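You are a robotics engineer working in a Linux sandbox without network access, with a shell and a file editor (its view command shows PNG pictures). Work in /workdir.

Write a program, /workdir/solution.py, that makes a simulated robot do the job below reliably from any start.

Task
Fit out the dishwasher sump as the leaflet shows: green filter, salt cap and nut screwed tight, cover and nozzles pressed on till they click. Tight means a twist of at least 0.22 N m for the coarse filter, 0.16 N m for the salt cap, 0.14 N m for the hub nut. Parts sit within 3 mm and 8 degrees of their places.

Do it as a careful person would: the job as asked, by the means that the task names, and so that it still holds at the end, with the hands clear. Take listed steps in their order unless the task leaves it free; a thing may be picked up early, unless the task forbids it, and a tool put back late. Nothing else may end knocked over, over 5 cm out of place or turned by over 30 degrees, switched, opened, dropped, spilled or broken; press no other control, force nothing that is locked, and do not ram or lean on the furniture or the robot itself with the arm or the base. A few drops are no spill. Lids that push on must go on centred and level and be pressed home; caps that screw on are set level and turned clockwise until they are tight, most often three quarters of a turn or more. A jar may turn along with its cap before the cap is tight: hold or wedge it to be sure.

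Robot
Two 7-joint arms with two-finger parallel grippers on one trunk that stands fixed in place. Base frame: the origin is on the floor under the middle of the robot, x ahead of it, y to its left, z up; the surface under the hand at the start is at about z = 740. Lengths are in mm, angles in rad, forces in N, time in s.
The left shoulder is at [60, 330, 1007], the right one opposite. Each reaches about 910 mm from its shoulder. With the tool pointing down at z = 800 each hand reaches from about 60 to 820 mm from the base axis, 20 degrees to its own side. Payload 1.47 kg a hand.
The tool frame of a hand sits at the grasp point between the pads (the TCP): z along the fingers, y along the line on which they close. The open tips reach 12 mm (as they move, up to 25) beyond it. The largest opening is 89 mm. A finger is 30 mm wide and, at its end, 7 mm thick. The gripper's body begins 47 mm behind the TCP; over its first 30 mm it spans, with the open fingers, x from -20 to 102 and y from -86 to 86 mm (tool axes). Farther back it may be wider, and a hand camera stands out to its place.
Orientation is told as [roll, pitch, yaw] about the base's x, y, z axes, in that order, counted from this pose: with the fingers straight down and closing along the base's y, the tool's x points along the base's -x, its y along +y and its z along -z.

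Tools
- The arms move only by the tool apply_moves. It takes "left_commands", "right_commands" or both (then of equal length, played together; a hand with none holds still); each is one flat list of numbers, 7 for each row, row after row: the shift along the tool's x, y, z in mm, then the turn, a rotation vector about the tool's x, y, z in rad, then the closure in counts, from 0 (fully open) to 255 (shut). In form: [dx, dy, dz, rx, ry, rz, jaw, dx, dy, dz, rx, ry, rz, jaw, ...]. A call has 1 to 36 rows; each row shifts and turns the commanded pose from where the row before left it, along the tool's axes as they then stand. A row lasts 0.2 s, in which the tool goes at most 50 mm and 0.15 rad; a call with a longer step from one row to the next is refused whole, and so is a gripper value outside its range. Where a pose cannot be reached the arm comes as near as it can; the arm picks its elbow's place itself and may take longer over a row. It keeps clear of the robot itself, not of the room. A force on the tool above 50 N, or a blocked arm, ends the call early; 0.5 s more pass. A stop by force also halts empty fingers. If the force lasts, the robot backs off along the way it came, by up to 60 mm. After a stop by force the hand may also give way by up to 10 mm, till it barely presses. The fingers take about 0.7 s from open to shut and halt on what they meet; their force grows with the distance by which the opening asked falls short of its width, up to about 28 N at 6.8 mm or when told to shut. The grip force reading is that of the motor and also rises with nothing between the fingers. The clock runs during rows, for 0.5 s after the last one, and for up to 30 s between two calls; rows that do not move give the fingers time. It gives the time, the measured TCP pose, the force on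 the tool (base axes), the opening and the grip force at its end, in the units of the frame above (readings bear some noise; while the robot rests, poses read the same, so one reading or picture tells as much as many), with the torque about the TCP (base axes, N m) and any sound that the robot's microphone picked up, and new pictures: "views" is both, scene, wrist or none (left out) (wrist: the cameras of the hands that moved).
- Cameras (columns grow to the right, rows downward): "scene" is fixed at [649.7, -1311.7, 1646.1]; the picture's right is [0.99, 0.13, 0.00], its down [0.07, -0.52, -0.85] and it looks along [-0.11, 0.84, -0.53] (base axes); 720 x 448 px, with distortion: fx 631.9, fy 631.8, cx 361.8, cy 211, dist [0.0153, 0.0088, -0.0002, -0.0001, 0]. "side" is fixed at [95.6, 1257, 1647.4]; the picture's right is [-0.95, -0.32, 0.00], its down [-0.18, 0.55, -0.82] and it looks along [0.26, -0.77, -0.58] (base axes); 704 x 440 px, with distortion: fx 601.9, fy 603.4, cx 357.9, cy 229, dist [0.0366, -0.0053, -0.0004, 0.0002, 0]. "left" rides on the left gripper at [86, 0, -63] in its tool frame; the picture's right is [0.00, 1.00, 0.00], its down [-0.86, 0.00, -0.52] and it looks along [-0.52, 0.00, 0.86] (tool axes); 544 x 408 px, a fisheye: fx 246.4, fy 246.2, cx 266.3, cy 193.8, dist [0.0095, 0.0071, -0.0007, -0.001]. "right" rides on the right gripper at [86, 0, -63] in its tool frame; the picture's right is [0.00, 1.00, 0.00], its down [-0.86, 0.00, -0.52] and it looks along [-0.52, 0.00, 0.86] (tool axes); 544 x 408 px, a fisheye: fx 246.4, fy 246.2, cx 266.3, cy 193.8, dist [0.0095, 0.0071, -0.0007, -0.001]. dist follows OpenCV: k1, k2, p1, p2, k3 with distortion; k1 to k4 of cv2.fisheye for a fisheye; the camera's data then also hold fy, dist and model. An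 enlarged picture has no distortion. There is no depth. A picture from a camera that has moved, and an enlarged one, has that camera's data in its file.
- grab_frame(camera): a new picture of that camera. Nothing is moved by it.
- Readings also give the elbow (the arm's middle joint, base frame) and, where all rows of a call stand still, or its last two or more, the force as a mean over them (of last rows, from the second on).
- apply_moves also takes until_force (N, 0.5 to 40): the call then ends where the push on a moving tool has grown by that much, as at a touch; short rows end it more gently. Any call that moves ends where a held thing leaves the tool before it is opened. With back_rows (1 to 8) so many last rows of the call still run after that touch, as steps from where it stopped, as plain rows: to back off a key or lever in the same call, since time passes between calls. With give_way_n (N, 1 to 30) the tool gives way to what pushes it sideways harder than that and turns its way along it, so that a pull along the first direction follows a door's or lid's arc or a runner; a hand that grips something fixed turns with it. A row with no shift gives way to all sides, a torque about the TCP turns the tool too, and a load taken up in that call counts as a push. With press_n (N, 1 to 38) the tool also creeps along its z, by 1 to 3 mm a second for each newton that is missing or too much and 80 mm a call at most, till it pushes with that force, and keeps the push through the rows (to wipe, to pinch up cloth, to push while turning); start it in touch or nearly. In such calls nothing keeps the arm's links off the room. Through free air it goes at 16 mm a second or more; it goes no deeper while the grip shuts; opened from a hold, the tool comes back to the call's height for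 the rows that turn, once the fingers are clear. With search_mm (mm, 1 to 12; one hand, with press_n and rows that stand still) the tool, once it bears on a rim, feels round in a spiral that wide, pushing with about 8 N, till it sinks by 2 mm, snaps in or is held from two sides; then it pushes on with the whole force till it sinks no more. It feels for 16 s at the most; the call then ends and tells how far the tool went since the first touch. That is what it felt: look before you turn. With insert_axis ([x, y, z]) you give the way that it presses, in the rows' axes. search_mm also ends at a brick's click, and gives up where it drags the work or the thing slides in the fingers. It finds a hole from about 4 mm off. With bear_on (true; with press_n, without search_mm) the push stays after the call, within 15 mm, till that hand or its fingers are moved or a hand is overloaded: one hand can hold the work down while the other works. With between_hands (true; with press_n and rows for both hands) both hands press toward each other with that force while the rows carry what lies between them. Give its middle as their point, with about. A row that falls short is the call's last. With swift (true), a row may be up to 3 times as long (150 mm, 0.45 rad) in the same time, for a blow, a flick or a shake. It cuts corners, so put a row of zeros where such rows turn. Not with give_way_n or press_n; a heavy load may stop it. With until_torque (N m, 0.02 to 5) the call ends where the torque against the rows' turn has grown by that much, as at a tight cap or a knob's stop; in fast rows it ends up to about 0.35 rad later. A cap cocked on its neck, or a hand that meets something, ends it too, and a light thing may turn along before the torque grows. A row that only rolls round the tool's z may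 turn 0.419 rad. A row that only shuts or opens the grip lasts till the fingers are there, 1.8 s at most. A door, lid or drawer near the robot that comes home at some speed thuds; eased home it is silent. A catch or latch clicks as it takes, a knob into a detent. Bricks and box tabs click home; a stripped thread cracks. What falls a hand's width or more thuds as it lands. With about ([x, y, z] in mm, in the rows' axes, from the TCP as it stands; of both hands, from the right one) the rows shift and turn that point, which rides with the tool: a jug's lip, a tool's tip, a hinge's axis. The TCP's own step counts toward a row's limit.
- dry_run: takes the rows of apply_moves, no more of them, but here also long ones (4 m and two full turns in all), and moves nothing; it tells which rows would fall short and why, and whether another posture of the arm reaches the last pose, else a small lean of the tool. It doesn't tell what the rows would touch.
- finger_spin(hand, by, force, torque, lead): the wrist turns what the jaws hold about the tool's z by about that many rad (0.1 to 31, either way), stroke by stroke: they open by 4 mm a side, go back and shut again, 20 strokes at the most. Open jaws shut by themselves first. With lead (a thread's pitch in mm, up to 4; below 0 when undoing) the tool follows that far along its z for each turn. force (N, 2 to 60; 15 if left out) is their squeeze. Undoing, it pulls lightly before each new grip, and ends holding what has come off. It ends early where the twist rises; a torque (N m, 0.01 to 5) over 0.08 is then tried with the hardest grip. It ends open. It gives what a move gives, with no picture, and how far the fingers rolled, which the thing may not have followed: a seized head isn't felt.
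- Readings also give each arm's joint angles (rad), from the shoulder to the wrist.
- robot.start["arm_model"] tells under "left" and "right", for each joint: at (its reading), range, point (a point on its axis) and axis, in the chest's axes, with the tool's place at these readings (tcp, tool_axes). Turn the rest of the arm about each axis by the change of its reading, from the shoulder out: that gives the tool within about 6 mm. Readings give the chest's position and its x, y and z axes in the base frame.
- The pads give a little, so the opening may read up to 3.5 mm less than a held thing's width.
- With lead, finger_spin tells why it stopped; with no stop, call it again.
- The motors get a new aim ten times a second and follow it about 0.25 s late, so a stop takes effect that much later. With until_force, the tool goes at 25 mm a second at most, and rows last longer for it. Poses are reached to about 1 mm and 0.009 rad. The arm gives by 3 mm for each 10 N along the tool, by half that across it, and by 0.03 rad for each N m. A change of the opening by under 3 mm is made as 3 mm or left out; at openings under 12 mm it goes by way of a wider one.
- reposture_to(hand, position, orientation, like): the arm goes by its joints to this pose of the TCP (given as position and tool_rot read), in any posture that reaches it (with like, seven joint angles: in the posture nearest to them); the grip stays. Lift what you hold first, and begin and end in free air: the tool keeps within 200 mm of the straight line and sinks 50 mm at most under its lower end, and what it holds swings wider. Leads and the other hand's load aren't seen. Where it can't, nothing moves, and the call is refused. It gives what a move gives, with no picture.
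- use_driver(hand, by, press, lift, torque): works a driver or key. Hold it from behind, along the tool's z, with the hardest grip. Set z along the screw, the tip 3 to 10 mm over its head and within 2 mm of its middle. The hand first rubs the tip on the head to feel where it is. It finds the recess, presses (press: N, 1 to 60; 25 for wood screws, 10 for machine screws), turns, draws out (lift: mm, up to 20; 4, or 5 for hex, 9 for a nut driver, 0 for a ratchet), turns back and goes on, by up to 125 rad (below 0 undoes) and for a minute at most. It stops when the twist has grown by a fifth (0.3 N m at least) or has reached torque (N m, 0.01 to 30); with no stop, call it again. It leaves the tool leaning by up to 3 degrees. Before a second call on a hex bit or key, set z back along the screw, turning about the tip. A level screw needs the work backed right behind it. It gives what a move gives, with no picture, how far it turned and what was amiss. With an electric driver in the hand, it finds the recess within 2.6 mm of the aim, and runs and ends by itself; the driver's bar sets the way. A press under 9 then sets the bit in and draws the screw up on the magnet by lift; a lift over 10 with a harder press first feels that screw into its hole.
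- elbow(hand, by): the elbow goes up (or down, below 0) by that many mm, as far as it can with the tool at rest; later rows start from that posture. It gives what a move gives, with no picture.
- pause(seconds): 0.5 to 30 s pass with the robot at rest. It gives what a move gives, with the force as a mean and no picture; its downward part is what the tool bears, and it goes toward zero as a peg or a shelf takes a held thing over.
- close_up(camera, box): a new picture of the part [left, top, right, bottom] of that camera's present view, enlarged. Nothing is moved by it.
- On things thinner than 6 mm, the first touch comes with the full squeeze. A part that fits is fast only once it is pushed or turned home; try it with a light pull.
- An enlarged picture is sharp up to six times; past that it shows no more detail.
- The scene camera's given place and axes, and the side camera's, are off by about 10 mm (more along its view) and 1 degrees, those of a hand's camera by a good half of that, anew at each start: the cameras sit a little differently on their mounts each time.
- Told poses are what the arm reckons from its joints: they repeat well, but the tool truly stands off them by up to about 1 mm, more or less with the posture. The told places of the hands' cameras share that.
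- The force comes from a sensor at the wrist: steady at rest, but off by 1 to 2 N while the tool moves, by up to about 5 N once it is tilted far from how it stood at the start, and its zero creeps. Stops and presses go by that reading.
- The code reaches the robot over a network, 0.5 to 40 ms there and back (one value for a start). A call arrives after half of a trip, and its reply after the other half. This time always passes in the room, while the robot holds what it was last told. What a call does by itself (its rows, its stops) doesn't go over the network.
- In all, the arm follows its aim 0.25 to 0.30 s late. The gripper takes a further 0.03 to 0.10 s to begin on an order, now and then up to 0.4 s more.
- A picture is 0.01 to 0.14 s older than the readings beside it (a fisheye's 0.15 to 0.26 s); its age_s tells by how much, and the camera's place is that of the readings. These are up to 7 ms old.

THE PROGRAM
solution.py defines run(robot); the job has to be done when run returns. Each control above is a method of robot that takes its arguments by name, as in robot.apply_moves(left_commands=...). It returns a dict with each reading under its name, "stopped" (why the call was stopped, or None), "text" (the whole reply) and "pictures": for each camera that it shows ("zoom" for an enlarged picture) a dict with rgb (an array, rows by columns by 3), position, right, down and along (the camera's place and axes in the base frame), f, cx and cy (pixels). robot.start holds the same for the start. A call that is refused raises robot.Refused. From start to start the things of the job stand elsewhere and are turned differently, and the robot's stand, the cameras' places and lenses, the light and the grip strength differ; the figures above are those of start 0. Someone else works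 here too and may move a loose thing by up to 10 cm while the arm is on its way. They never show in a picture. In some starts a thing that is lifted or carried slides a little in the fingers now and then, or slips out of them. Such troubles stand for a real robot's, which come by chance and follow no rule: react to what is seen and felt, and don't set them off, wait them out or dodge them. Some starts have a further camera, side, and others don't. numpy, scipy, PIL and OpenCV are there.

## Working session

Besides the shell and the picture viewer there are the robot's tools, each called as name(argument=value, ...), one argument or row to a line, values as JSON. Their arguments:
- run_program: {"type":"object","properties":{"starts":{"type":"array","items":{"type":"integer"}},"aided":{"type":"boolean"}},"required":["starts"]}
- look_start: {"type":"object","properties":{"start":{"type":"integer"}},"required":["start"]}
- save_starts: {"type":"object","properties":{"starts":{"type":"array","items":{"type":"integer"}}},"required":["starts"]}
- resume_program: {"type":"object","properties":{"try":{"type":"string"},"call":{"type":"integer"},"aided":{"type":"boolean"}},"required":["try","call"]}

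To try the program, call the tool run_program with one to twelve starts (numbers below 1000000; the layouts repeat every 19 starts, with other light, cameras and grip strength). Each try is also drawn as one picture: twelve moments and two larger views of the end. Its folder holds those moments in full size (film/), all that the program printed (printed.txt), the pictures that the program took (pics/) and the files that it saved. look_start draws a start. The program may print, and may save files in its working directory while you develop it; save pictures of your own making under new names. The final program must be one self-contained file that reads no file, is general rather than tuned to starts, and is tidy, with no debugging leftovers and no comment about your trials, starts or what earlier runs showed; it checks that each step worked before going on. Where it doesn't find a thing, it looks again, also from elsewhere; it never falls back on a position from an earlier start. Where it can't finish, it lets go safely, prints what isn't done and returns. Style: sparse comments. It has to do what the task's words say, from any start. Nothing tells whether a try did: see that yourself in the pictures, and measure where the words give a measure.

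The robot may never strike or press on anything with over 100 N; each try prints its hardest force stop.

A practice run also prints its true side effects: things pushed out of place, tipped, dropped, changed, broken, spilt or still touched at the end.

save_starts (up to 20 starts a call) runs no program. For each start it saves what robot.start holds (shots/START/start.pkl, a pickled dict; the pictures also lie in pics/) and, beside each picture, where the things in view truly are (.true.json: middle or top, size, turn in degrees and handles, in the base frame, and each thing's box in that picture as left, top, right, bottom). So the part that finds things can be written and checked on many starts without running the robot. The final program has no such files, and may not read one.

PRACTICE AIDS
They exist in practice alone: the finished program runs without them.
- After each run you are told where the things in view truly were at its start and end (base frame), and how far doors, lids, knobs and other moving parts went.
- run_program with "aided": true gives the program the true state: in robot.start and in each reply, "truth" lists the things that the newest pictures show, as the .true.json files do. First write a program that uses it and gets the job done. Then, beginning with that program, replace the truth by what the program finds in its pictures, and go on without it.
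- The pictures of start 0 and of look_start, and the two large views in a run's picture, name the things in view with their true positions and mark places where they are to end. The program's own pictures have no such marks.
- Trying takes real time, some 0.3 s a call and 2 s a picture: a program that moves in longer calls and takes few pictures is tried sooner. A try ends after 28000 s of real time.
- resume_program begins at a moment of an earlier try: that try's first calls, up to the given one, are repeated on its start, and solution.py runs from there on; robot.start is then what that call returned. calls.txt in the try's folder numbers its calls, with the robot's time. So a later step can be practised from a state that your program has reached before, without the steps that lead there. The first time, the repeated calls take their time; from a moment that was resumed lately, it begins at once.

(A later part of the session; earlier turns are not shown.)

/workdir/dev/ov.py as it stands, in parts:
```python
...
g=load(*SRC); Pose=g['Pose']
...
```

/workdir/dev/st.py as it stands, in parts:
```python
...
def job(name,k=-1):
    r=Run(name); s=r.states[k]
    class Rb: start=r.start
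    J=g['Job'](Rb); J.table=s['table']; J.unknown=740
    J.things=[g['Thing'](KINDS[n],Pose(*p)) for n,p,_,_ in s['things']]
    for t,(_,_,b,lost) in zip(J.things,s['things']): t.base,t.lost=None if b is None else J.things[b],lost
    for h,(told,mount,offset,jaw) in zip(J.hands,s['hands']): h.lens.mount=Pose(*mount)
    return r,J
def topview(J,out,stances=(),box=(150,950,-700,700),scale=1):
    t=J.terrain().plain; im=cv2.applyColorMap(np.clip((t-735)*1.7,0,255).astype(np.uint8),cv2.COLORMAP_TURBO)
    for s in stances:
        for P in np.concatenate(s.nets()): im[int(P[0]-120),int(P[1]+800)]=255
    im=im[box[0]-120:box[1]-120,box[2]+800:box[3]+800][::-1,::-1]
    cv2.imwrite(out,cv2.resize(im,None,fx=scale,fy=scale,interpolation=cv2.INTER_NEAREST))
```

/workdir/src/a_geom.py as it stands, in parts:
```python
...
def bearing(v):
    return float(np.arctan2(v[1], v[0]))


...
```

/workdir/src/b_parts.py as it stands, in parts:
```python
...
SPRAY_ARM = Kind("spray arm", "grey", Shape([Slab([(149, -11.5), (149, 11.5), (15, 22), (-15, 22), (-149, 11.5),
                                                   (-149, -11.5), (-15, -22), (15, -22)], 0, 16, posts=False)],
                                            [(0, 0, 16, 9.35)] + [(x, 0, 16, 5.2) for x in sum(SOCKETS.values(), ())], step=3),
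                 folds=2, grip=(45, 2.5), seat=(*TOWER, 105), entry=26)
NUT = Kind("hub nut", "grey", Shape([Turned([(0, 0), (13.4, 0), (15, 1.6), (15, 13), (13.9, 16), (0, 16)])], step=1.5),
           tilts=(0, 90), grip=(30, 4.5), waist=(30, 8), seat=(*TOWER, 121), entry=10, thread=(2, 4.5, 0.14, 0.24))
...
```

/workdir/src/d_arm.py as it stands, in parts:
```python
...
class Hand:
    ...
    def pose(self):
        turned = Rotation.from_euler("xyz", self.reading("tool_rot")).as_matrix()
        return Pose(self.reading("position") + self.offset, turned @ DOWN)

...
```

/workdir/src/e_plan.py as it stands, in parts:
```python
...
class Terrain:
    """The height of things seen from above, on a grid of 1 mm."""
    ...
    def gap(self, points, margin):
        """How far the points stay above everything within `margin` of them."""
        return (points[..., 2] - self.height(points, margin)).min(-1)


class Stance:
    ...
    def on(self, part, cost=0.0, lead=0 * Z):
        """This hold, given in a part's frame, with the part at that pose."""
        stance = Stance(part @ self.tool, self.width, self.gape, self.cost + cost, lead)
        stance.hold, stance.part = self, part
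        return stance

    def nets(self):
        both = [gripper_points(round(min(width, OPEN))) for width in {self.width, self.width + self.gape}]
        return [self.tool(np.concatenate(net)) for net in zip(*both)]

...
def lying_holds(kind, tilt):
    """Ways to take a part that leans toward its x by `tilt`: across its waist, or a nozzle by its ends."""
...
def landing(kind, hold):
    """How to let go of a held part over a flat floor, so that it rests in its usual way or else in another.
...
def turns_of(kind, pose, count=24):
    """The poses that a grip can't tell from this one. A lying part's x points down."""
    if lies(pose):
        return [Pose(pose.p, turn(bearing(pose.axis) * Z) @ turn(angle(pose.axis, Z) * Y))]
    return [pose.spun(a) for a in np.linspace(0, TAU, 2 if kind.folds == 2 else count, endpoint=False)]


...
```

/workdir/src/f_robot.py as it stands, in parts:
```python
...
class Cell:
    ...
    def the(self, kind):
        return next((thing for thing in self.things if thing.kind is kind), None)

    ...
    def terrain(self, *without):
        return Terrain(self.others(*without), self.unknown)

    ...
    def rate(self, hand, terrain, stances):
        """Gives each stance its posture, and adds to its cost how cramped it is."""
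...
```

```bash
cd /workdir && sed -n 1,260p src/g_job.py
```

```text
# ---------------------------------------------------------------- the job

# where round its place a part is tried, in turn
NUDGES = [0 * Z] + [r * heading(k * TAU / 6 + r) for r in (1.2, 2.4) for k in range(6)]

# how far a carried part, or a nozzle, is likely to have moved along and about the tool's axes
HELD = {False: ((0.3, 0.1, 2), (0.01, 0.05, 0.01)), True: ((1, 0.1, 0.3), (0.01, 0.03, 0.01))}


class Job(Cell):
    def seats(self, part):
        """The poses in which a part can be set on its place."""
        kind, sump = part.kind, self.the(SUMP)
        if kind in NOZZLES:
            arm = self.the(SPRAY_ARM)
            used = [thing.place.p[0] for thing in self.things if thing.base is arm]
            free = [x for x in NOZZLES[kind] if all(abs(x - other) > 10 for other in used)]
            return [pose for x in free[:2] if abs(x) == abs(free[0]) for pose in turns_of(kind, Pose(arm.pose(x * X + kind.seat)))]
        pitch, turns = kind.thread[:2] if kind.thread else (0, 0)
        return turns_of(kind, (sump.pose @ Pose(kind.seat) + pitch * turns * Z).spun(TAU * turns))

    def setting(self, hand, terrain, part, hold, limit=np.inf):
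        """The best stance in which the hand sets a part on its place."""
        stances = []
        for seat in self.seats(part):
            lead = STANDOFF * Z - 65 * unit((seat @ hold.tool).axis * [1, 1, 0]) if part.kind in NOZZLES else STANDOFF * Z
            stances.append(hold.on(seat, lead=lead))
        return self.choose(hand, terrain, stances, limit)

    def settings(self, terrain, part):
        """(hold, stance at the seat) for the holds with which either hand can fit the part, cheapest first."""
        found = [(hold, self.setting(hand, terrain, part, hold))
                 for hand in self.hands for hold in upright_holds(part.kind, (0, 0.2, -0.2))]
        return sorted((each for each in found if each[1]), key=lambda each: each[1].cost)

    def grasp(self, terrain, kind, pose, settings):
        """The best grasp from which a part at this pose goes straight to its place, or None."""
        if angle(pose.axis, Z) > 0.7 and kind not in NOZZLES:
            return None
        best, lead = None, 20 * (Z if lies(pose) else pose.axis)
        for hold, setting in settings:
            stances = [hold.on(each, setting.cost - hold.cost, lead) for each in turns_of(kind, pose)]
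            best = self.choose(setting.hand, terrain, stances, best.cost if best else np.inf) or best
        return best

    def clearings(self, terrain, kind, shoulders, near):
        """Flat, free points of the table and the boards that these shoulders reach with ease, the best first."""
        plain, found = terrain.plain[::CELL, ::CELL], []
        for floor in (TABLE, TABLE + BOARD):
            room = CELL * ndimage.distance_transform_edt(self.table & (np.abs(plain - floor) < 1.5)) - min(kind.shape.radius, 50)
            for cell in 10 * np.argwhere(room[::10, ::10] > 10):
                point = np.array([*(CORNER + CELL * cell), floor])
                strain = sum(max(0, abs(norm((point - shoulder)[:2]) - 460) - 140) for shoulder in shoulders)
                found.append((strain / 25 - min(room[tuple(cell)], 55) / 12 + norm(point - near) / 400, point))
        points = []
        for _, point in sorted(found, key=lambda each: each[0]):
            if all(norm(point - other) > 45 for other in points):
                points.append(point)
            if len(points) == 8:
                break
        return points

    def releases(self, hand, terrain, kind, hold, points):
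        """The stances in which the hand can put a held part down at these points, cheapest first."""
        stances, lands = [], landing(kind, hold)
        for (rank, point), yaw in itertools.product(enumerate(points), np.arange(12) * TAU / 12) if lands else ():
            pose = Pose(point, turn(yaw * Z)) @ lands[1]
            under = pose(kind.shape.points)
            if terrain.height(under, 5).max() < point[2] + 2 and terrain.height(under).min() > point[2] - 2:
                stances.append(hold.on(pose + 1.0 * Z, lands[0] + 0.4 * rank, STANDOFF * Z))
        self.rate(hand, terrain, stances)
        return sorted((stance for stance in stances if stance.cost < np.inf), key=lambda stance: stance.cost)

    def detour(self, terrain, part, settings):
        """A grasp and a release that leave the part where, and the way up, it can be taken for fitting."""
        kind, pose = part.kind, part.pose
        if part.tilt < 0.7 and kind not in NOZZLES:
            holds, poses, lead = upright_holds(kind, (0, 0.2, -0.2, 0.4, -0.4, 0.6, -0.6)), turns_of(kind, pose), 20 * pose.axis
        else:
            tilt = part.tilt if lies(pose) else np.pi * (part.tilt > 1)
            holds, poses, lead = lying_holds(kind, tilt) if kind.waist else [], turns_of(kind, pose, 4), 20 * Z
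        landings = {hold: landing(kind, hold) for hold in holds}
        options = []
        for hand in self.hands:
            stances = [hold.on(each, landings[hold][0], lead) for hold in holds if landings[hold] for each in poses]
            for _ in range(3):
                grasp = self.choose(hand, terrain, [copy.copy(stance) for stance in stances])
                if grasp:
                    options.append(grasp)
                    stances = [stance for stance in stances if norm(turn_of(stance.hold.tool.R @ grasp.hold.tool.R.T)) > 0.1]
        for grasp in sorted(options, key=lambda stance: stance.cost):
            points = self.clearings(terrain, kind, [grasp.hand.shoulder, settings[0][1].hand.shoulder], part.centre)
            for release in self.releases(grasp.hand, terrain, kind, grasp.hold, points)[:10]:
                tilt = min(kind.tilts, key=lambda tilt: abs(tilt - angle(release.part.axis, Z)))
                floor = float(terrain.height(release.part.p))
                rest = resting(kind.shape, tilt, bearing(release.part.axis), *release.part(kind.shape.centre)[:2], floor)
                rest = rest.spun(release.part.yaw - rest.yaw) if tilt == 0 else rest
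                if tilt != kind.tilts[0] or self.grasp(terrain, kind, rest, settings):
                    return grasp, release
        raise Setback(f"no way was found to take the {kind.name}")

    def pick(self, part, grasp):
        hand, kind = grasp.hand, part.kind
        hand.set_jaws(grasp.width + grasp.gape)
        self.travel(hand, grasp.tool + (grasp.lead + 20 * Z), grasp.joints)
        if hand.play(line(hand.aim, grasp.tool + grasp.lead, 5) + line(grasp.tool + grasp.lead, grasp.tool, 4), until_force=6):
            raise Setback(f"the fingers met something beside the {kind.name}")
        hand.rest()
        view = self.look(hand, part.centre, min(kind.shape.radius + 8, 90), part)
        pose, agreement = fit(kind.shape, part.pose, [view], (2,) + FINE, doubt((2, 2, 0.2), (0.005, 0.005, 0.03)))
        if agreement < SEEN:
            raise Setback(f"the {kind.name} is no longer where it was")
        error = (grasp.tool.p + pose(kind.shape.centre) - part.centre - hand.pose.p) * [1, 1, 0]
        if norm(error) > 0.8:
            hand.move(hand.aim + error)
        hand.set_jaws(0)
        if abs(hand.width - grasp.width + 1) > 3:
            raise Setback(f"the fingers did not close on the {kind.name}")
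        held = hand.pose.inv() @ pose
        hand.load, hand.hold = part, Stance(held.inv(), hand.width, grasp.gape)
        part.put(pose)
        hand.go(hand.aim + grasp.lead, hand.aim + (grasp.lead + 15 * Z), pace=10)
        loose = (0.05, 0.7, 2) if lies(pose) else (1, 1, 0.3)
        self.check_grip(hand, loose, (0.05, 0.05, 0.05))

    def check_grip(self, hand, shift, twist):
        """Measures how the load sits in the fingers, given how far it may have moved along the tool's axes.

        True if it has slid much further than that.
        """
        kind, hold = hand.load.kind, hand.hold
        hand.rest()
        view = self.look(hand, hand.carried(kind.shape.centre), min(kind.shape.radius + 8, 90), hand.load)
        guess = view.tool @ hold.tool.inv()
        pose, agreement = fit(kind.shape, guess, [view], (2,) + FINE, doubt(shift, twist, view.tool.R))
        if agreement < max(SEEN, 0.8 * hold.agreement):
            pads = view.tool([0, 0, reach(hand.width) - 6])
            guesses = [guess.turned(turn(a * view.tool.R[:, 1]), pads) + -drop * Z for a in (0, -0.2, 0.2) for drop in (0, 3, 6, 10)]
            pose, agreement = max([(pose, agreement + 0.05)] + [
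                fit(kind.shape, each, [view], (3, 2) + FINE, doubt((3, 0.3, 3), (0.02, 0.2, 0.02), view.tool.R)) for each in guesses],
                key=lambda each: each[1])
        if agreement < SEEN + 0.05:
            raise Setback(f"the {kind.name} has moved in the fingers")
        hold.tool, hold.agreement = pose.inv() @ view.tool, agreement
        return norm(pose.p - guess.p) > 3 or angle(pose.axis, guess.axis) > 0.07

    def let_go(self, hand, base=None):
        part, pose = hand.load, hand.carried
        hand.load = None
        part.put(pose, base)
        hand.set_jaws(hand.hold.width + hand.hold.gape)
        hand.go(hand.aim + 30 * Z, pace=10)

    def put_down(self, hand, release):
        self.travel(hand, release.tool + release.lead, release.joints)
        hand.tare()
        hand.move(release.tool + -2.5 * Z, 3, until_force=4)
        hand.ease_off()
        self.let_go(hand)

    def unload(self, hand):
        part, terrain = hand.load, self.terrain(hand.load)
        points = self.clearings(terrain, part.kind, [hand.shoulder], hand.aim.p)
        releases = self.releases(hand, terrain, part.kind, hand.hold, points)
        if not releases:
            raise Setback(f"no place was found to put the {part.kind.name} down")
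        self.put_down(hand, releases[0])

    def take(self, part):
        """Gets the part into a hand that can fit it, by way of a free place if need be."""
        hand = self.nearest(part.centre)
        for _ in range(5):
            if part.lost or not self.study(hand, part):
                self.search(part)
            terrain = self.terrain(part)
            settings = self.settings(terrain, part)
            if not settings:
                raise Setback(f"the place of the {part.kind.name} is out of reach")
            grasp, release = self.grasp(terrain, part.kind, part.pose, settings), None
            if not grasp:
                grasp, release = self.detour(terrain, part, settings)
            self.pick(part, grasp)
            if not release:
                return grasp.hand
            self.put_down(grasp.hand, release)
            hand = settings[0][1].hand
        raise Setback(f"the {part.kind.name} would not stay as it was put")

    def sight_sump(self, hand, point):
        sump = self.the(SUMP)
        view = self.look(hand, (point + sump.pose([0, 0, DECK])) / 2, 115, sump)
        pose, agreement = fit(SUMP.shape, sump.pose, [view], (2.5, 2) + FINE[:-2], doubt((3, 3, 0.4), (0.001, 0.001, 0.03)))
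        if agreement < SEEN:
            raise Setback("the sump is no longer where it was")
        sump.put(Pose(pose.p, turn(pose.yaw * Z)))

    def sight_arm(self, views, span):
        """Finds how the spray arm has turned, within `span`, and tipped on its hub."""
        arm, sump = self.the(SPRAY_ARM), self.the(SUMP)
        level = Pose(sump.pose(SPRAY_ARM.seat), turn(arm.pose.yaw * Z))
        fits = [fit(SPRAY_ARM.shape, level.spun(a), views, (3, 2) + FINE[:-2], doubt(0.5, (0.01, 0.01, 0.1)))
                for a in np.linspace(-span, span, 2 * int(span / 0.06) + 1)]
        pose, agreement = max(fits, key=lambda each: each[1])
        if agreement < SEEN:
            raise Setback("the spray arm was not seen")
        arm.put(pose, sump)

    def bring(self, hand, over):
        """Carries the load to this height over its place and measures the grip there. Gives its seat."""
        part = hand.load
        for _ in range(3):
            setting = self.setting(hand, self.terrain(part), part, hand.hold)
            if not setting:
                break
            self.travel(hand, setting.tool + setting.lead + over * Z, setting.joints)
            if not self.check_grip(hand, *HELD[part.kind in NOZZLES]):
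                return setting.part
        raise Setback(f"the {part.kind.name} can't be fitted with this grip")

    def insert(self, hand):
        """Lowers the load onto its place on the sump, feeling round it if need be, and lets go."""
        part, kind, sump = hand.load, hand.load.kind, self.the(SUMP)
        entry = kind.entry - (kind.thread[0] * kind.thread[1] if kind.thread else 0)
        seat = sump.pose.inv() @ self.bring(hand, entry - 8)
        self.sight_sump(hand, sump.pose(seat.p))
        goal, clicks = sump.pose @ seat @ hand.hold.tool, hand.clicks
        hand.go(goal + (entry + 8) * Z, pace=10)
        hand.tare()
        for nudge in NUDGES[:1 if kind.clicks else None]:
            hand.move(goal + (nudge + (entry + 4) * Z), 10)
            hand.sink(goal.p[2], 21 if kind.clicks else 5)
            hand.ease_off()
            if hand.pose.p[2] - goal.p[2] < (8.5 if kind.clicks else 3.5):
                break
        else:
            raise Setback(f"the {kind.name} did not go onto its place")
        part.fast = kind.clicks and hand.clicks > clicks
        self.let_go(hand, sump)
        part.put(sump.pose @ seat, sump)

    def plug(self, hand):
        """Slides the held nozzle into its socket, which gives way if it is met head on, and presses it in."""
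        part, arm = hand.load, self.the(SPRAY_ARM)
        planned = self.bring(hand, 0)
        seat = Pose(arm.pose.local(planned.p), turn((planned.yaw - arm.pose.yaw) * Z))
        views = [self.look(hand, arm.pose(seat([0, 0, 9])), 50, arm)]
        self.sight_arm(views, 0.2)
        upright = turn((arm.pose @ seat).yaw * Z)
        hand.go(Pose(arm.pose(seat.p), upright) @ hand.hold.tool + STANDOFF * Z, pace=20)
        hand.rest()
        views.append(self.look(hand, arm.pose(seat([0, 0, 9])), 28, arm))
        socket, agreement = fit(SOCKET, arm.pose @ seat, views, (2,) + FINE, doubt((3, 3, 0.7), 0.001))
        if agreement < SEEN:
            raise Setback("the socket was not seen")
        goal, outward = Pose(socket.p, upright) @ hand.hold.tool, unit((socket.p - arm.pose.p) * [1, 1, 0])
        hand.go(goal + (18 * Z - 4 * outward), pace=10)
        hand.tare()
        hand.sink(goal.p[2] + 9, 2.5, 12)
```

```bash
cd /workdir && sed -n 261,500p src/g_job.py
```

```text
        touch, clicks = hand.pose.p[2], hand.clicks
        for _ in range(5):
            if -hand.felt @ outward < 3 or touch - hand.pose.p[2] < 1:
                hand.bear(4.5, 1.4 * outward, 0)
        hand.sink(touch - 9, 8)
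        if touch - hand.pose.p[2] < 2.5:
            raise Setback(f"the {part.kind.name} did not find its socket")
        if hand.clicks == clicks:
            hand.sink(touch - 9, 18, 7)
        hand.ease_off()
        part.fast = hand.clicks > clicks
        arm.put(arm.pose.spun(wrap(bearing(hand.carried.p - arm.pose.p) - bearing(outward))), arm.base)
        self.let_go(hand, arm)
        part.put(arm.pose @ seat, arm)

    def inspect(self, part, play):
        """Makes sure that a part sits level on its place, at most `play` above it. If not, it counts as loose again."""
        kind, base, radius, views = part.kind, part.base, part.kind.shape.radius, []
        hand = min(self.hands, key=lambda hand: norm(hand.aim.p - part.centre))
        for _ in range(2):
            seen = [unit(part.centre - view.camera.p) for view in views]
            self.go_see(hand, part.centre, 145 + 1.1 * radius, lambda tool, ray: sum(unlike(ray, other) for other in seen), part)
            if kind in NOZZLES:
                self.sight_arm([self.look(hand, part.centre, 60, base, part)], 0.3)
            else:
                self.sight_sump(hand, part.centre)
            if part.fast and kind.clicks:
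                return
            views.append(self.look(hand, part.centre, radius + 20, part))
            seat = base.pose @ Pose([*part.place.p[:2], kind.seat[2]], part.place.R)
            spins = np.arange(0, TAU / kind.folds, 0.3) if kind is IMPELLER else [0]
            pose, agreement = max((fit(kind.shape, seat.spun(a) + rise * Z, views, (2,) + FINE, doubt((0.6, 0.6, 3), (0.05, 0.05, 0.2)))
                                   for a in spins for rise in np.arange(0, play, 3)), key=lambda each: each[1])
            off = seat.local(pose.p)
            if agreement > SEEN and norm(off[:2]) < 2.2 and -3 < off[2] < play and angle(pose.axis, seat.axis) < 0.08:
                part.put(seat.spun(pose.yaw - seat.yaw) + max(off[2], 0) * Z, base)
                return
        part.put(part.pose, base if part.fast else None)
        raise Setback(f"the {kind.name} does not sit on its place")

    def either(self, terrain, holds, pose):
        """The best stance of either hand with one of these holds on a thing at this pose."""
        options = [self.choose(hand, terrain, [hold.on(pose, lead=STANDOFF * Z) for hold in holds]) for hand in self.hands]
        if not any(options):
            raise Setback("neither hand reaches the work")
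        return min(filter(None, options), key=lambda stance: stance.cost)

    def press_home(self, part):
        """Pushes a part that sits on its place down with the shut fingers till it clicks."""
        holds = [Stance(pinch(0, part.kind.height * Z, tool_down(yaw), 0, 0), 0) for yaw in np.arange(12) * TAU / 12]
        stance = self.either(self.terrain(part), holds, Pose(part.pose.p))
        hand = stance.hand
        hand.set_jaws(0)
        self.travel(hand, stance.tool + stance.lead, stance.joints)
        hand.go(stance.tool + 8 * Z, pace=10)
        hand.tare()
        clicks = hand.clicks
        hand.sink(stance.tool.p[2], 33, 24)
        hand.ease_off()
        part.fast = hand.clicks > clicks
        hand.go(stance.tool + stance.lead, pace=10)

    def screw(self, part):
        """Turns a cap that sits on its thread clockwise, stroke by stroke, till it is tight."""
        kind, sump = part.kind, self.the(SUMP)
        pitch, turns, needed, given = kind.thread
        hold, terrain = upright_holds(kind, [0])[0], self.terrain(part)
        hold.gape, hold.cost = 52 if kind.folds else 12, 0
        strokes = []
        for hand in self.hands:
            stances = [hold.on(part.pose.spun(-a), lead=STANDOFF * Z) for a in np.arange(48) * TAU / 48]
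            free = [stance.crowding(terrain, [hand.shoulder]) < np.inf for stance in stances]
            self.rate(hand, terrain, stances)
            for k, stance in enumerate(stances):
                if stance.cost < np.inf:
                    run = next((n for n in range(48) if not free[(k + n) % 48]), 48) - 1
                    room = 2.85 - hand.chain.sense * stance.joints[6]
                    strokes.append((min(run * TAU / 48, room, 5.0), stance))
        if not strokes:
            raise Setback(f"the {kind.name} is out of reach")
        sweep, stance = max(strokes, key=lambda each: each[0] - 0.5 * each[1].cost)
        hand = stance.hand
        hand.set_jaws(hold.width + hold.gape)
        self.travel(hand, stance.tool + stance.lead, stance.joints)
        hand.rest()
        self.sight_sump(hand, part.pose.p)
        first = stance.part.yaw

        def grip_at(a):
            return Pose(part.pose.p, turn((first - a) * Z)) @ hold.tool

        if hand.move(grip_at(0), 4, until_force=6):
            raise Setback(f"the fingers met the {kind.name}")
        turned = skip = done = 0.0
        for _ in range(int(TAU * (turns + 1) / min(sweep, 1.8)) + 3):
            now, skip = skip + done, (first - part.pose.yaw + 0.02) % np.pi - 0.02 if kind.folds else 0
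            hand.go(*(grip_at(a) for a in np.linspace(now, skip, int(abs(now - skip) / 0.13) + 2)[1:]))
            hand.set_jaws(0)
            if abs(hand.width - hold.width + 1) > 3:
                raise Setback(f"the fingers did not close on the {kind.name}")
            bare, done, stopped = hand.twist, 0.0, None
            while not stopped and done < sweep - skip - 0.02:
                ahead = TAU * turns - 0.5 - turned - done
                by = min(sweep - skip - done, ahead if ahead > 0.05 else 1.0)
                before = hand.pose
                steps = np.linspace(0, by, int(by / (0.14 if ahead > 0.05 else 0.04)) + 2)[1:]
                stopped = hand.play([hand.aim.spun(a) + -pitch * a / TAU * Z for a in steps], until_torque=0.6 * needed)
                done += (turn_of(before.R.T @ hand.pose.R)[2]) % TAU if stopped else by
            for _ in range(18 if stopped else 0):
                if hand.twist - bare > given:
                    break
                hand.play([hand.aim.spun(a) for a in np.array([1, 2, 3]) * (0.008 if kind.folds else 0.011)])
            strain = hand.twist
            hand.set_jaws(hold.width + hold.gape)
            turned += done
            drop = min(pitch * done / TAU, max(0, part.place.p[2] - kind.seat[2]))
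            part.put(part.pose.spun(-done) + -drop * Z, sump)
            if stopped and strain - hand.twist > 1.25 * needed:
                part.fast = True
                hand.go(hand.aim + 30 * Z, pace=10)
                return
        raise Setback(f"the {kind.name} did not get tight")

    def regain(self):
        """Finds the sump anew, and the spray arm on it."""
        sump, arm = self.the(SUMP), self.the(SPRAY_ARM)
        views = self.circle(self.nearest(sump.centre), sump.centre, 190, 320, sump, arm)
        pose, agreement = fit(SUMP.shape, sump.pose, views, (6, 4, 3, 2) + FINE[:-2], doubt((10, 10, 0.4), (0.001, 0.001, 0.1)))
        if agreement < SEEN:
            pose = self.find_fixture(self.survey(), SUMP)
        sump.put(Pose(pose.p, turn(pose.yaw * Z)))
        if arm.base:
            self.sight_arm(views, np.pi / 2)

    def square(self, limit):
        """Turns the spray arm on its hub till it lies along the sump."""
        arm, sump = self.the(SPRAY_ARM), self.the(SUMP)
        holds = [Stance(pinch(width, np.array([x, 0, 4]), tool_down(yaw), 0, 0), width, 14, (115 - abs(x)) / 40)
                 for x, width in ((115, 30.7), (-115, 30.7), (75, 36.7), (-75, 36.7)) for yaw in (0, np.pi)]
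        for _ in range(5):
            self.regain()
            error = wrap(sump.pose.yaw - arm.pose.yaw, np.pi)
            if abs(error) < limit:
                return
            terrain = self.terrain(arm, *(thing for thing in self.things if thing.base is arm))
            grasp = self.either(terrain, holds, Pose(arm.pose.p, turn(arm.pose.yaw * Z)))
            hand = grasp.hand
            hand.set_jaws(grasp.width + grasp.gape)
            self.travel(hand, grasp.tool + grasp.lead, grasp.joints)
            if hand.move(grasp.tool, 4, until_force=5):
                raise Setback("the fingers met the spray arm")
            hand.set_jaws(0)
            hand.play([grasp.tool.turned(turn(a * Z), arm.pose.p) for a in np.linspace(0, error, int(abs(error) / 0.03) + 2)[1:]])
            hand.set_jaws(grasp.width + grasp.gape)
            hand.go(hand.aim + STANDOFF * Z, pace=10)
            arm.put(arm.pose.spun(error), sump)
        raise Setback("the spray arm would not stay along the sump")

    def fit_part(self, part):
        kind = part.kind
        if not part.base:
            if kind in NOZZLES and abs(wrap(self.the(SUMP).pose.yaw - self.the(SPRAY_ARM).pose.yaw, np.pi)) > 0.2:
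                self.square(0.1)
            (self.plug if kind in NOZZLES else self.insert)(self.take(part))
        if (kind.thread or kind.clicks) and not part.fast:
            self.inspect(part, 12 if kind.thread else 9)
            (self.screw if kind.thread else self.press_home)(part)
        self.inspect(part, 2.7)

    def withdraw(self):
        """Gets the hands off the work and empty."""
        for hand in self.hands:
            if hand.load and hand.load.lost:
                hand.load.place, hand.load = Pose([*hand.carried.p[:2], TABLE]), None
            if hand.aim.p[2] < TABLE + 200:
                if not hand.load and hand.jaw == 255 and hand.width > 1:
                    hand.set_jaws(hand.width + 10)
                hand.move(hand.aim + 40 * Z, 10)
            if hand.load:
                self.unload(hand)

    def persist(self, step, *arguments, attempts=6):
        for attempt in range(attempts):
            try:
                self.daring = 0.7 * attempt
                if attempt:
                    self.withdraw()
                if attempt and self.unknown == TABLE:
                    self.regain()
                return step(*arguments)
            except Setback as setback:
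                trouble = setback
                print(f"Setback: {setback}.")
        raise trouble

    def retire(self):
        self.withdraw()
        for hand in self.hands:
            self.park(hand)

    def get_bearings(self):
        self.things, self.unknown = [], TABLE + 270
        for hand in self.hands:
            self.park(hand)
        atlas = self.survey()
        self.table = atlas.table()
        for kind in FIXTURES[:2]:
            self.things.append(Thing(kind, self.find_fixture(atlas, kind)))
        self.unknown = TABLE + 75
        for hand in self.hands:
            self.calibrate(hand)
        atlas = Atlas(atlas.views)
        for kind in FIXTURES[2:]:
            self.things.append(Thing(kind, self.find_fixture(atlas, kind)))
        self.find_parts(atlas)
        self.unknown = TABLE

    def do(self, kind):
        loose = [thing for thing in self.things if thing.kind is kind and not thing.base]
        self.persist(self.fit_part, min(loose, key=lambda thing: (thing.lost, norm(thing.centre - self.the(SUMP).centre))))


def run(robot):
    job, left = Job(robot), list(STEPS)
    try:
        job.persist(job.get_bearings, attempts=3)
        while left:
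            job.do(left[0])
            left.pop(0)
        job.persist(job.square, 0.012)
    except Setback as setback:
        print(f"Gave up: {setback}. Not done: {', '.join(kind.name for kind in left) or 'lining up the spray arm'}.")
    try:
        job.persist(job.retire, attempts=3)
    except Setback:
        print("The hands could not be drawn back.")
```

```bash
cd /workdir && cat dev/st.py && cat dev/hook.py && cat dev/sum.sh && ls runs | tail -8 && ls runs/043_start41 | head -20
```

```text
from ov import *
np.set_printoptions(precision=1,suppress=True,linewidth=200)
def job(name,k=-1):
    r=Run(name); s=r.states[k]
    class Rb: start=r.start
    J=g['Job'](Rb); J.table=s['table']; J.unknown=740
    J.things=[g['Thing'](KINDS[n],Pose(*p)) for n,p,_,_ in s['things']]
    for t,(_,_,b,lost) in zip(J.things,s['things']): t.base,t.lost=None if b is None else J.things[b],lost
    for h,(told,mount,offset,jaw) in zip(J.hands,s['hands']): h.lens.mount=Pose(*mount)
    return r,J
def topview(J,out,stances=(),box=(150,950,-700,700),scale=1):
    t=J.terrain().plain; im=cv2.applyColorMap(np.clip((t-735)*1.7,0,255).astype(np.uint8),cv2.COLORMAP_TURBO)
    for s in stances:
        for P in np.concatenate(s.nets()): im[int(P[0]-120),int(P[1]+800)]=255
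    im=im[box[0]-120:box[1]-120,box[2]+800:box[3]+800][::-1,::-1]
    cv2.imwrite(out,cv2.resize(im,None,fx=scale,fy=scale,interpolation=cv2.INTER_NEAREST))


# ---- development logging (not part of the final program)
import pickle, sys, os, time, json, traceback
np.set_printoptions(precision=2, suppress=True, linewidth=220)
KINDS = {k.name: k for k in FIXTURES + STEPS}
SHAPE_NAME = {id(k.shape): k.name for k in FIXTURES + STEPS}; SHAPE_NAME[id(SOCKET)] = 'socket'
DEV = dict(calls=0, pics=0, views=[], fits=[], t0=time.process_time(), rd={})
def log(*a):
    with open('log.txt', 'a') as f: print('%4d %6.1f' % (DEV['calls'], DEV['rd'].get('time', 0)), *a, file=f)
def ps(p): return '%s tilt %.1f>%.0f yaw %.1f' % (p.p, np.degrees(angle(p.axis, Z)), np.degrees(bearing(p.axis)), np.degrees(p.yaw))
def raw(p): return p.p.copy(), p.R.copy()
class Proxy:
    def __init__(s, robot): s.r = robot; s.start = robot.start; s.Refused = robot.Refused
    def __getattr__(s, name):
        def f(**kw):
            DEV['calls'] += 1
            try: r = getattr(s.r, name)(**kw)
            except s.r.Refused as e:
                log('   REFUSED', name, e); raise
            if name == 'close_up': return r
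            DEV['rd'] = r
            side = kw.get('hand') or ('left' if 'left_commands' in kw else 'right' if 'right_commands' in kw else None)
            extra = [l for l in r['text'].split('\n') if not l.startswith(('time', 'left_', 'right_', 'chest', 'left joints', 'right joints'))]
            if side:
                opt = {k: (round(v, 2) if isinstance(v, float) else v) for k, v in kw.items() if k in ('until_force', 'until_torque', 'press_n', 'search_mm')}
                log('      .', side[0], name[:5], len(kw.get(side + '_commands', [])) // 7, opt or '', np.array(r[side + '_position']), 'F', np.array(r[side + '_ft_force']),
                    'Tz', r[side + '_torque'][2], 'w', r[side + '_gripper_width'], ' / '.join(extra)[:200])
            elif extra: log('      .', name, ' / '.join(extra)[:200])
            return r
        return f
_look = Hand.look
def _look2(self, centre, radius, blinds=()):
    v = _look(self, centre, radius, blinds); v.n = len(DEV['views'])
    cv2.imwrite('v%03d.jpg' % v.n, v.rgb[:, :, ::-1], [cv2.IMWRITE_JPEG_QUALITY, 97, cv2.IMWRITE_JPEG_SAMPLING_FACTOR, cv2.IMWRITE_JPEG_SAMPLING_FACTOR_444])
    DEV['views'].append(dict(side=self.side, f=v.f, centre=v.centre, tool=raw(v.tool), mount=raw(self.lens.mount), told=raw(self.lens.told), width=self.width, call=DEV['calls'],
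                             by=[f.name for f in traceback.extract_stack()[-6:-1]], blinds=[(SHAPE_NAME[id(s)], raw(p)) for s, p in blinds]))
    return v
Hand.look = _look2
def note_fit(by, name, start, pose, score, views):
    DEV['fits'].append(dict(by=by, name=name, start=raw(start), pose=raw(pose), score=score, views=[v.n for v in views], call=DEV['calls']))
    c = KINDS[name].shape.centre if name in KINDS else 0 * Z
    log('    fit#%d' % (len(DEV['fits']) - 1), by, name, 'v', [v.n for v in views], 'score %.2f' % score, ps(pose), 'moved', pose(c) - start(c), np.degrees(turn_of(pose.R @ start.R.T)))
_fit = fit
def fit(shape, pose, views, *a, **k):
    r = _fit(shape, pose, views, *a, **k); by = sys._getframe(1).f_code.co_name
    if by in ('<genexpr>', '<listcomp>'): by = sys._getframe(2).f_code.co_name
    if by not in ('scored',) and (by != 'sight_arm' or r[1] > 0.3): note_fit(by, SHAPE_NAME[id(shape)], pose, r[0], r[1], views)
    return r
_best_fit = best_fit
def best_fit(kind, poses, views, *a):
    r = _best_fit(kind, poses, views, *a); note_fit(sys._getframe(1).f_code.co_name, kind.name, poses[0], r[0], r[1], views); return r
def show(x):
    if isinstance(x, Thing): return x.kind.name
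    if isinstance(x, Hand): return x.side
    if isinstance(x, Kind): return x.name
    if isinstance(x, Pose): return ps(x)
    if isinstance(x, Stance): return '<%s cost %.1f %s w %.0f+%.0f q %s>' % (x.hand and x.hand.side, x.cost, ps(Pose(x.tool.p, x.tool.R @ DOWN.T)), x.width, x.gape, x.joints)
    if isinstance(x, tuple): return ' '.join(show(y) for y in x)
    if isinstance(x, (bool, np.bool_, float)) or x is None: return str(x)
    return ''
def trace(name):
    f = getattr(Job, name)
    def g(self, *a, **k):
        log('>', name, show(a)); t = time.process_time()
        try: r = f(self, *a, **k)
        except Setback as e:
            log('  ! SETBACK in', name, e); raise
        if r is not None or time.process_time() - t > 3: log('<', name, show(r), 'cpu %.1f' % (time.process_time() - t))
        return r
    setattr(Job, name, g)
for _n in 'survey find_fixture find_parts calibrate study search settings detour pick put_down insert plug inspect screw square withdraw regain press_home unload'.split(): trace(_n)
_sink = Hand.sink
def _sink2(self, seat, force, *a):
    c = self.clicks; _sink(self, seat, force, *a); log('    sink', force, 'N: at %+.1f' % (self.pose.p[2] - seat), 'felt', self.felt, 'CLICK' * (self.clicks > c))
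Hand.sink = _sink2
def dump(job):
    T = job.things
    state = dict(call=DEV['calls'], table=job.table, things=[(t.kind.name, raw(t.place), T.index(t.base) if t.base else None, t.lost) for t in T], fast=[t.fast for t in T],
                 hands=[(raw(h.lens.told), raw(h.lens.mount), h.offset, h.jaw) for h in job.hands])
    DEV.setdefault('states', []).append(state)
    flush()
def flush():
    pickle.dump({k: DEV.get(k) for k in ('views', 'fits', 'states', 'start')}, open('dev.pkl', 'wb'))
_do = Job.do
def _do2(self, kind):
    dump(self); log('=====', kind.name, 'cpu %.0f' % (time.process_time() - DEV['t0']))
    if len(DEV['states']) > CONFIG.get('steps', 99): raise Setback('dev stop')
    _do(self, kind)
Job.do = _do2
CONFIG = json.load(open('/workdir/dev/config.json'))
_run = run
def run(robot):
    robot = Proxy(robot)
    if 'resume' in CONFIG and robot.start.get('time', 0) > 1:
        old = pickle.load(open('/workdir/runs/%s/dev.pkl' % CONFIG['resume'][0], 'rb'))
        state = [s for s in old['states'] if s['call'] == CONFIG['resume'][1]][0]
        now = robot.start; robot.start = old['start']; DEV['calls'] = state['call']
        init = Job.__init__
        def init2(self, robot):
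            init(self, robot); self.hands[0].readings.update(now); self.table = state['table']; self.unknown = TABLE
            self.things = [Thing(KINDS[n], Pose(*p)) for n, p, _, _ in state['things']]
            for t, (_, _, b, lost) in zip(self.things, state['things']): t.base, t.lost = None if b is None else self.things[b], lost
            for t, f in zip(self.things, state['fast']): t.fast = f
            for h, (told, mount, offset, jaw) in zip(self.hands, state['hands']):
                h.lens.told, h.lens.mount, h.offset, h.jaw = Pose(*told), Pose(*mount), offset, jaw; h.aim = h.pose
            self.skip = sum(t.base is not None for t in self.things)
        Job.__init__ = init2; Job.get_bearings = lambda self: None
        def do3(self, kind):
            self.skip -= 1
            if self.skip < 0: _do2(self, kind)
        Job.do = do3
    DEV['start'] = robot.start
    try: _run(robot)
    except Exception:
        log(traceback.format_exc()); print(traceback.format_exc()[-1500:])
    finally:
        flush(); log('END cpu %.0f' % (time.process_time() - DEV['t0']))
#!/bin/bash
# sum.sh RUNNO : short account of each try of a run
for d in /workdir/runs/$1_*; do echo "== $d: $(grep -c ===== $d/log.txt) steps, $(tail -1 $d/log.txt)"; grep -E "SETBACK|REFUSED|Traceback|Error|> search|> press_home|> unload|> square|heard: [^s]" $d/log.txt | cut -c1-170 | awk '{k=$0; sub(/^ *[0-9]+ +[0-9.]+/,"",k); if (c[k]++<2) print}' | head -${2:-14}; done
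039_start37
040_start0
041_start0
042_start0
043_start39
043_start40
043_start41
043_start42
calls.txt
dev.pkl
film
film.png
log.txt
pics
printed.txt
solution.py
v000.jpg
v001.jpg
v002.jpg
v003.jpg
v004.jpg
v005.jpg
v006.jpg
v007.jpg
v008.jpg
v009.jpg
v010.jpg
v011.jpg
```

View /workdir/start0/pics/000_scene.png

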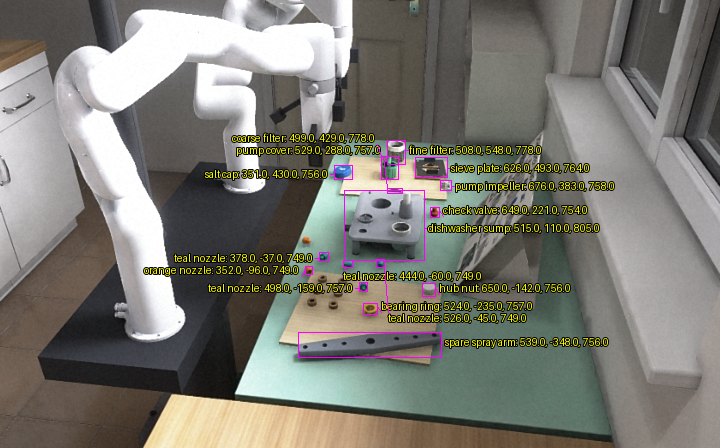

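```bash
cd /workdir && cat > /tmp/t1.py <<'E'
from st import *
r,J=job('043_start41',-1)
for t in J.things: print(t.kind.name,t.centre,np.degrees(t.tilt).round(),np.degrees(bearing(t.pose.axis)).round(),t.base and t.base.kind.name)
topview(J,'/tmp/top.png',box=(250,850,-350,250),scale=1.5)
E
./py /tmp/t1.py
```

```text
Traceback (most recent call last):
  File "/tmp/t1.py", line 3, in <module>
    for t in J.things: print(t.kind.name,t.centre,np.degrees(t.tilt).round(),np.degrees(bearing(t.pose.axis)).round(),t.base and t.base.kind.name)
                                                                                        ^^^^^^^
NameError: name 'bearing' is not defined
```

View /tmp/top.png

```text
The path /tmp/top.png does not exist. Please provide a valid path.
```

```bash
cd /workdir && cat dev/ov.py | head -30; cat >> dev/st.py <<'E'
globals().update({k:v for k,v in g.items() if not k.startswith('__') and k not in ('run',)})
E
./py /tmp/t1.py
```

```text
"""ov.py run out [-c cols] [-s size] items... ; item = fit number (all its views) or vN (bare view) or fN:k"""
import sys; from off import *; import cv2; from mont import mont
SRC=('src/a_geom.py','src/b_parts.py','src/c_vision.py','src/c2_spot.py','src/d_arm.py','src/e_plan.py','src/f_robot.py','src/g_job.py')
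g=load(*SRC); Pose=g['Pose']
KINDS={k.name:k for k in g['FIXTURES']+g['STEPS']}; SH={n:k.shape for n,k in KINDS.items()}; SH['socket']=g['SOCKET']
class Run:
    def __init__(s,name):
        s.dir=sorted(glob.glob('/workdir/runs/'+name+'*'))[-1]; s.__dict__.update(pickle.load(open(s.dir+'/dev.pkl','rb'))); s.cache={}
    def view(s,n,lens=None):
        m=s.views[n]
        class L: mount=Pose(*m['mount']); told=Pose(*m['told'])
        tool=Pose(*m['tool'])
        v=g['View'](dict(f=m['f'],cx=m['centre'][0],cy=m['centre'][1],rgb=cv2.imread(s.dir+'/v%03d.jpg'%n)[:,:,::-1]),tool,lens or L,[(g['finger_shape'](m['width']),tool)]+[(SH[a],Pose(*p)) for a,p in m['blinds']])
        v.n=n; v.side=m['side']; return v
def draw(v,items,text=''):
    im=v.rgb[:,:,::-1].copy()
    for shape,pose in items:
        P,_=v.edges(shape,pose)
        for u in v.project(pose(P)): cv2.circle(im,tuple(int(x) for x in u*16),12,(255,0,255),-1,cv2.LINE_AA,4)
    im=cv2.rotate(im,cv2.ROTATE_180)
    cv2.putText(im,text,(3,14),0,0.5,(0,0,0),3);cv2.putText(im,text,(3,14),0,0.5,(0,255,255),1)
    return im
if __name__=='__main__':
    a=sys.argv[1:]; r=Run(a[0]); out=a[1]; a=a[2:]; kw=dict(cols=4)
    while a[0].startswith('-'):
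        kw[{'-c':'cols','-s':'size'}[a[0]]]=int(a[1]); a=a[2:]
    ims=[]
    for it in a:
        if it[0]=='v':
            lo,_,hi=it[1:].partition('-'); ims+=[draw(r.view(n),[],'v%d'%n) for n in range(int(lo),int(hi or lo)+1)]
sump [492.4  79.6 830.7] 0.0 0.0 None
leaflet [742.6  49.6 740.5] 0.0 0.0 None
board with collars [ 449.8 -260.2  748.5] 0.0 0.0 None
board with rails [455.3 379.5 747.5] 0.0 0.0 None
spray arm [540.4  80.2 853.2] 0.0 0.0 sump
coarse filter [466.7 134.3 803.6] 0.0 0.0 sump
bearing ring [540.4  80.2 843.4] 0.0 0.0 sump
salt cap [535.4  -1.9 809.7] 0.0 0.0 sump
pump cover [437.9  42.9 814.6] 0.0 0.0 sump
check valve [438.6 -13.1 805. ] 0.0 0.0 sump
hub nut [540.4  80.2 869.7] 0.0 0.0 sump
sieve plate [466.7 134.3 809.5] 0.0 0.0 sump
fine filter [466.8 134.3 784. ] 0.0 0.0 sump
teal nozzle [ 508.8 -223.8  756.7] 92.0 -79.0 None
orange nozzle [ 315.  -136.1  757.7] 90.0 162.0 None
teal nozzle [281.6 -33.2 749.7] 93.0 -61.0 None
teal nozzle [591.8 -49.5 749.2] 87.0 -4.0 None
teal nozzle [314.6  17.6 749.3] 92.0 -120.0 None
orange nozzle [543.9 -90.9 749.1] 91.0 13.0 None
impeller [437.9  42.9 810.4] 0.0 0.0 sump
```

View /tmp/top.png

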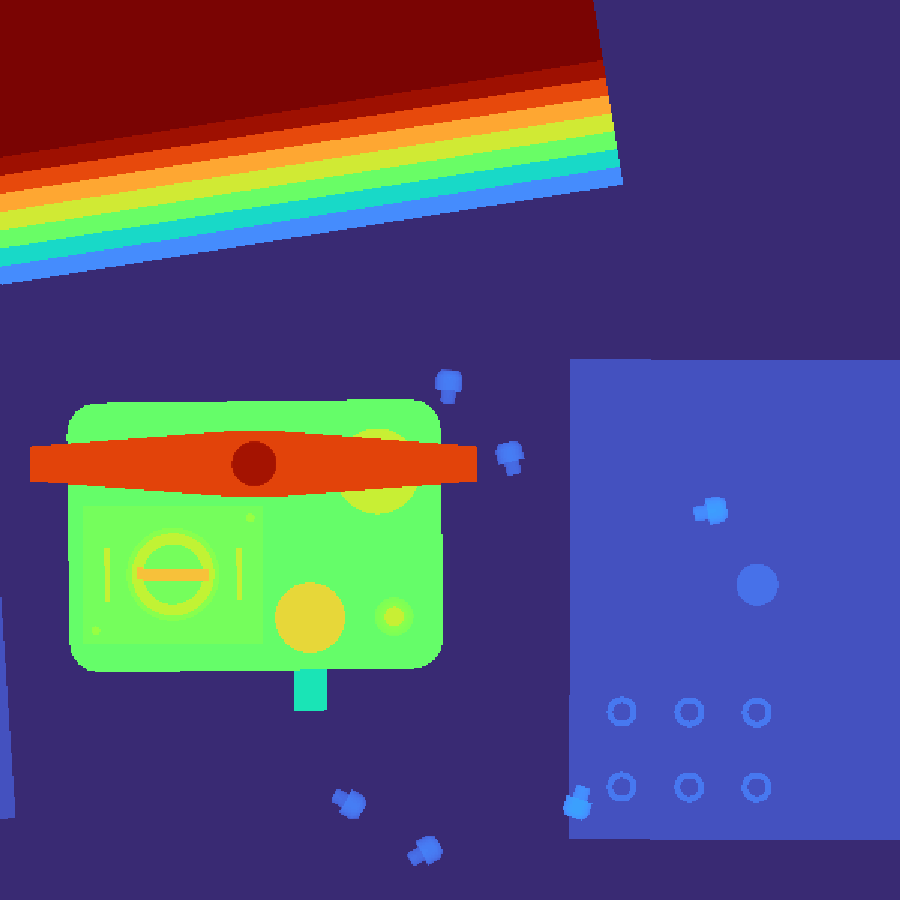

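```bash
cd /workdir && cat > /tmp/t2.py <<'E'
from st import *
r,J=job('043_start41',-1)
for idx in (16,18):
  part=J.things[idx]; kind=part.kind
  for label,T in (('all',J.terrain(part)),('no arm',J.terrain(part,J.the(SPRAY_ARM),J.the(NUT)))):
    holds=lying_holds(kind,part.tilt); pose=turns_of(kind,part.pose)[0]
    c=collections.Counter(); ok=[]
    for h in holds:
        s=h.on(pose,0,20*Z); f,b=s.nets()
        ff=T.gap(f,1)<-0.3; bb=T.gap(b,5)<2; tb=Terrain([]).gap(f,1)<-0.3
        land=landing(kind,h) is not None
        c[(h.width,'table' if tb else 'fing' if ff else 'body' if bb else 'ok',land)]+=1
        if not ff and not bb: ok.append(h)
    print(idx,label,sorted(c.items()))
    for hand in J.hands:
        S=[h.on(pose,0,20*Z) for h in ok]; J.rate(hand,T,S)
        print('  ',hand.side,sum(s.cost<np.inf for s in S),[(round(s.cost,1),s.width,landing(kind,s.hold) and round(landing(kind,s.hold)[0],1)) for s in sorted(S,key=lambda s:s.cost)[:5]])
E
time ./py /tmp/t2.py
```

```text
16 all [((18, 'body', True), 46), ((18, 'fing', True), 276), ((18, 'ok', True), 2), ((18, 'table', False), 28), ((18, 'table', True), 428), ((22, 'fing', False), 28), ((22, 'fing', True), 240), ((22, 'table', False), 316), ((22, 'table', True), 196)]
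   left 0 [(np.float64(inf), 18, np.float64(0.3)), (np.float64(inf), 18, np.float64(0.3))]
   right 0 [(np.float64(inf), 18, np.float64(0.3)), (np.float64(inf), 18, np.float64(0.3))]
16 no arm [((18, 'body', True), 32), ((18, 'fing', True), 276), ((18, 'ok', True), 16), ((18, 'table', False), 28), ((18, 'table', True), 428), ((22, 'fing', False), 28), ((22, 'fing', True), 240), ((22, 'table', False), 316), ((22, 'table', True), 196)]
   left 2 [(np.float64(4.5), 18, 0.0), (np.float64(5.5), 18, 0.0), (np.float64(inf), 18, np.float64(0.9)), (np.float64(inf), 18, np.float64(0.9)), (np.float64(inf), 18, np.float64(0.3))]
   right 2 [(np.float64(4.4), 18, 0.0), (np.float64(5.4), 18, 0.0), (np.float64(inf), 18, np.float64(0.9)), (np.float64(inf), 18, np.float64(0.9)), (np.float64(inf), 18, np.float64(0.3))]
18 all [((18, 'fing', True), 316), ((18, 'table', False), 44), ((18, 'table', True), 420), ((22, 'body', False), 6), ((22, 'body', True), 98), ((22, 'fing', False), 26), ((22, 'fing', True), 174), ((22, 'ok', True), 4), ((22, 'table', False), 312), ((22, 'table', True), 160)]
   left 0 [(np.float64(inf), 22, 0.0), (np.float64(inf), 22, 0.0), (np.float64(inf), 22, 0.0), (np.float64(inf), 22, 0.0)]
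   right 4 [(np.float64(7.4), 22, 0.0), (np.float64(7.7), 22, 0.0), (np.float64(8.4), 22, 0.0), (np.float64(8.7), 22, 0.0)]
18 no arm [((18, 'body', True), 316), ((18, 'table', False), 44), ((18, 'table', True), 420), ((22, 'body', False), 32), ((22, 'body', True), 112), ((22, 'ok', True), 164), ((22, 'table', False), 312), ((22, 'table', True), 160)]
   left 70 [(np.float64(2.0), 22, 0.0), (np.float64(2.4), 22, np.float64(0.4)), (np.float64(2.6), 22, np.float64(0.0)), (np.float64(2.7), 22, 0.0), (np.float64(3.0), 22, np.float64(0.0))]
   right 118 [(np.float64(2.1), 22, 0.0), (np.float64(2.4), 22, np.float64(0.4)), (np.float64(2.7), 22, np.float64(0.0)), (np.float64(2.7), 22, 0.0), (np.float64(3.1), 22, np.float64(0.0))]
real	0m39.269s
user	0m35.725s
sys	0m0.339s
```

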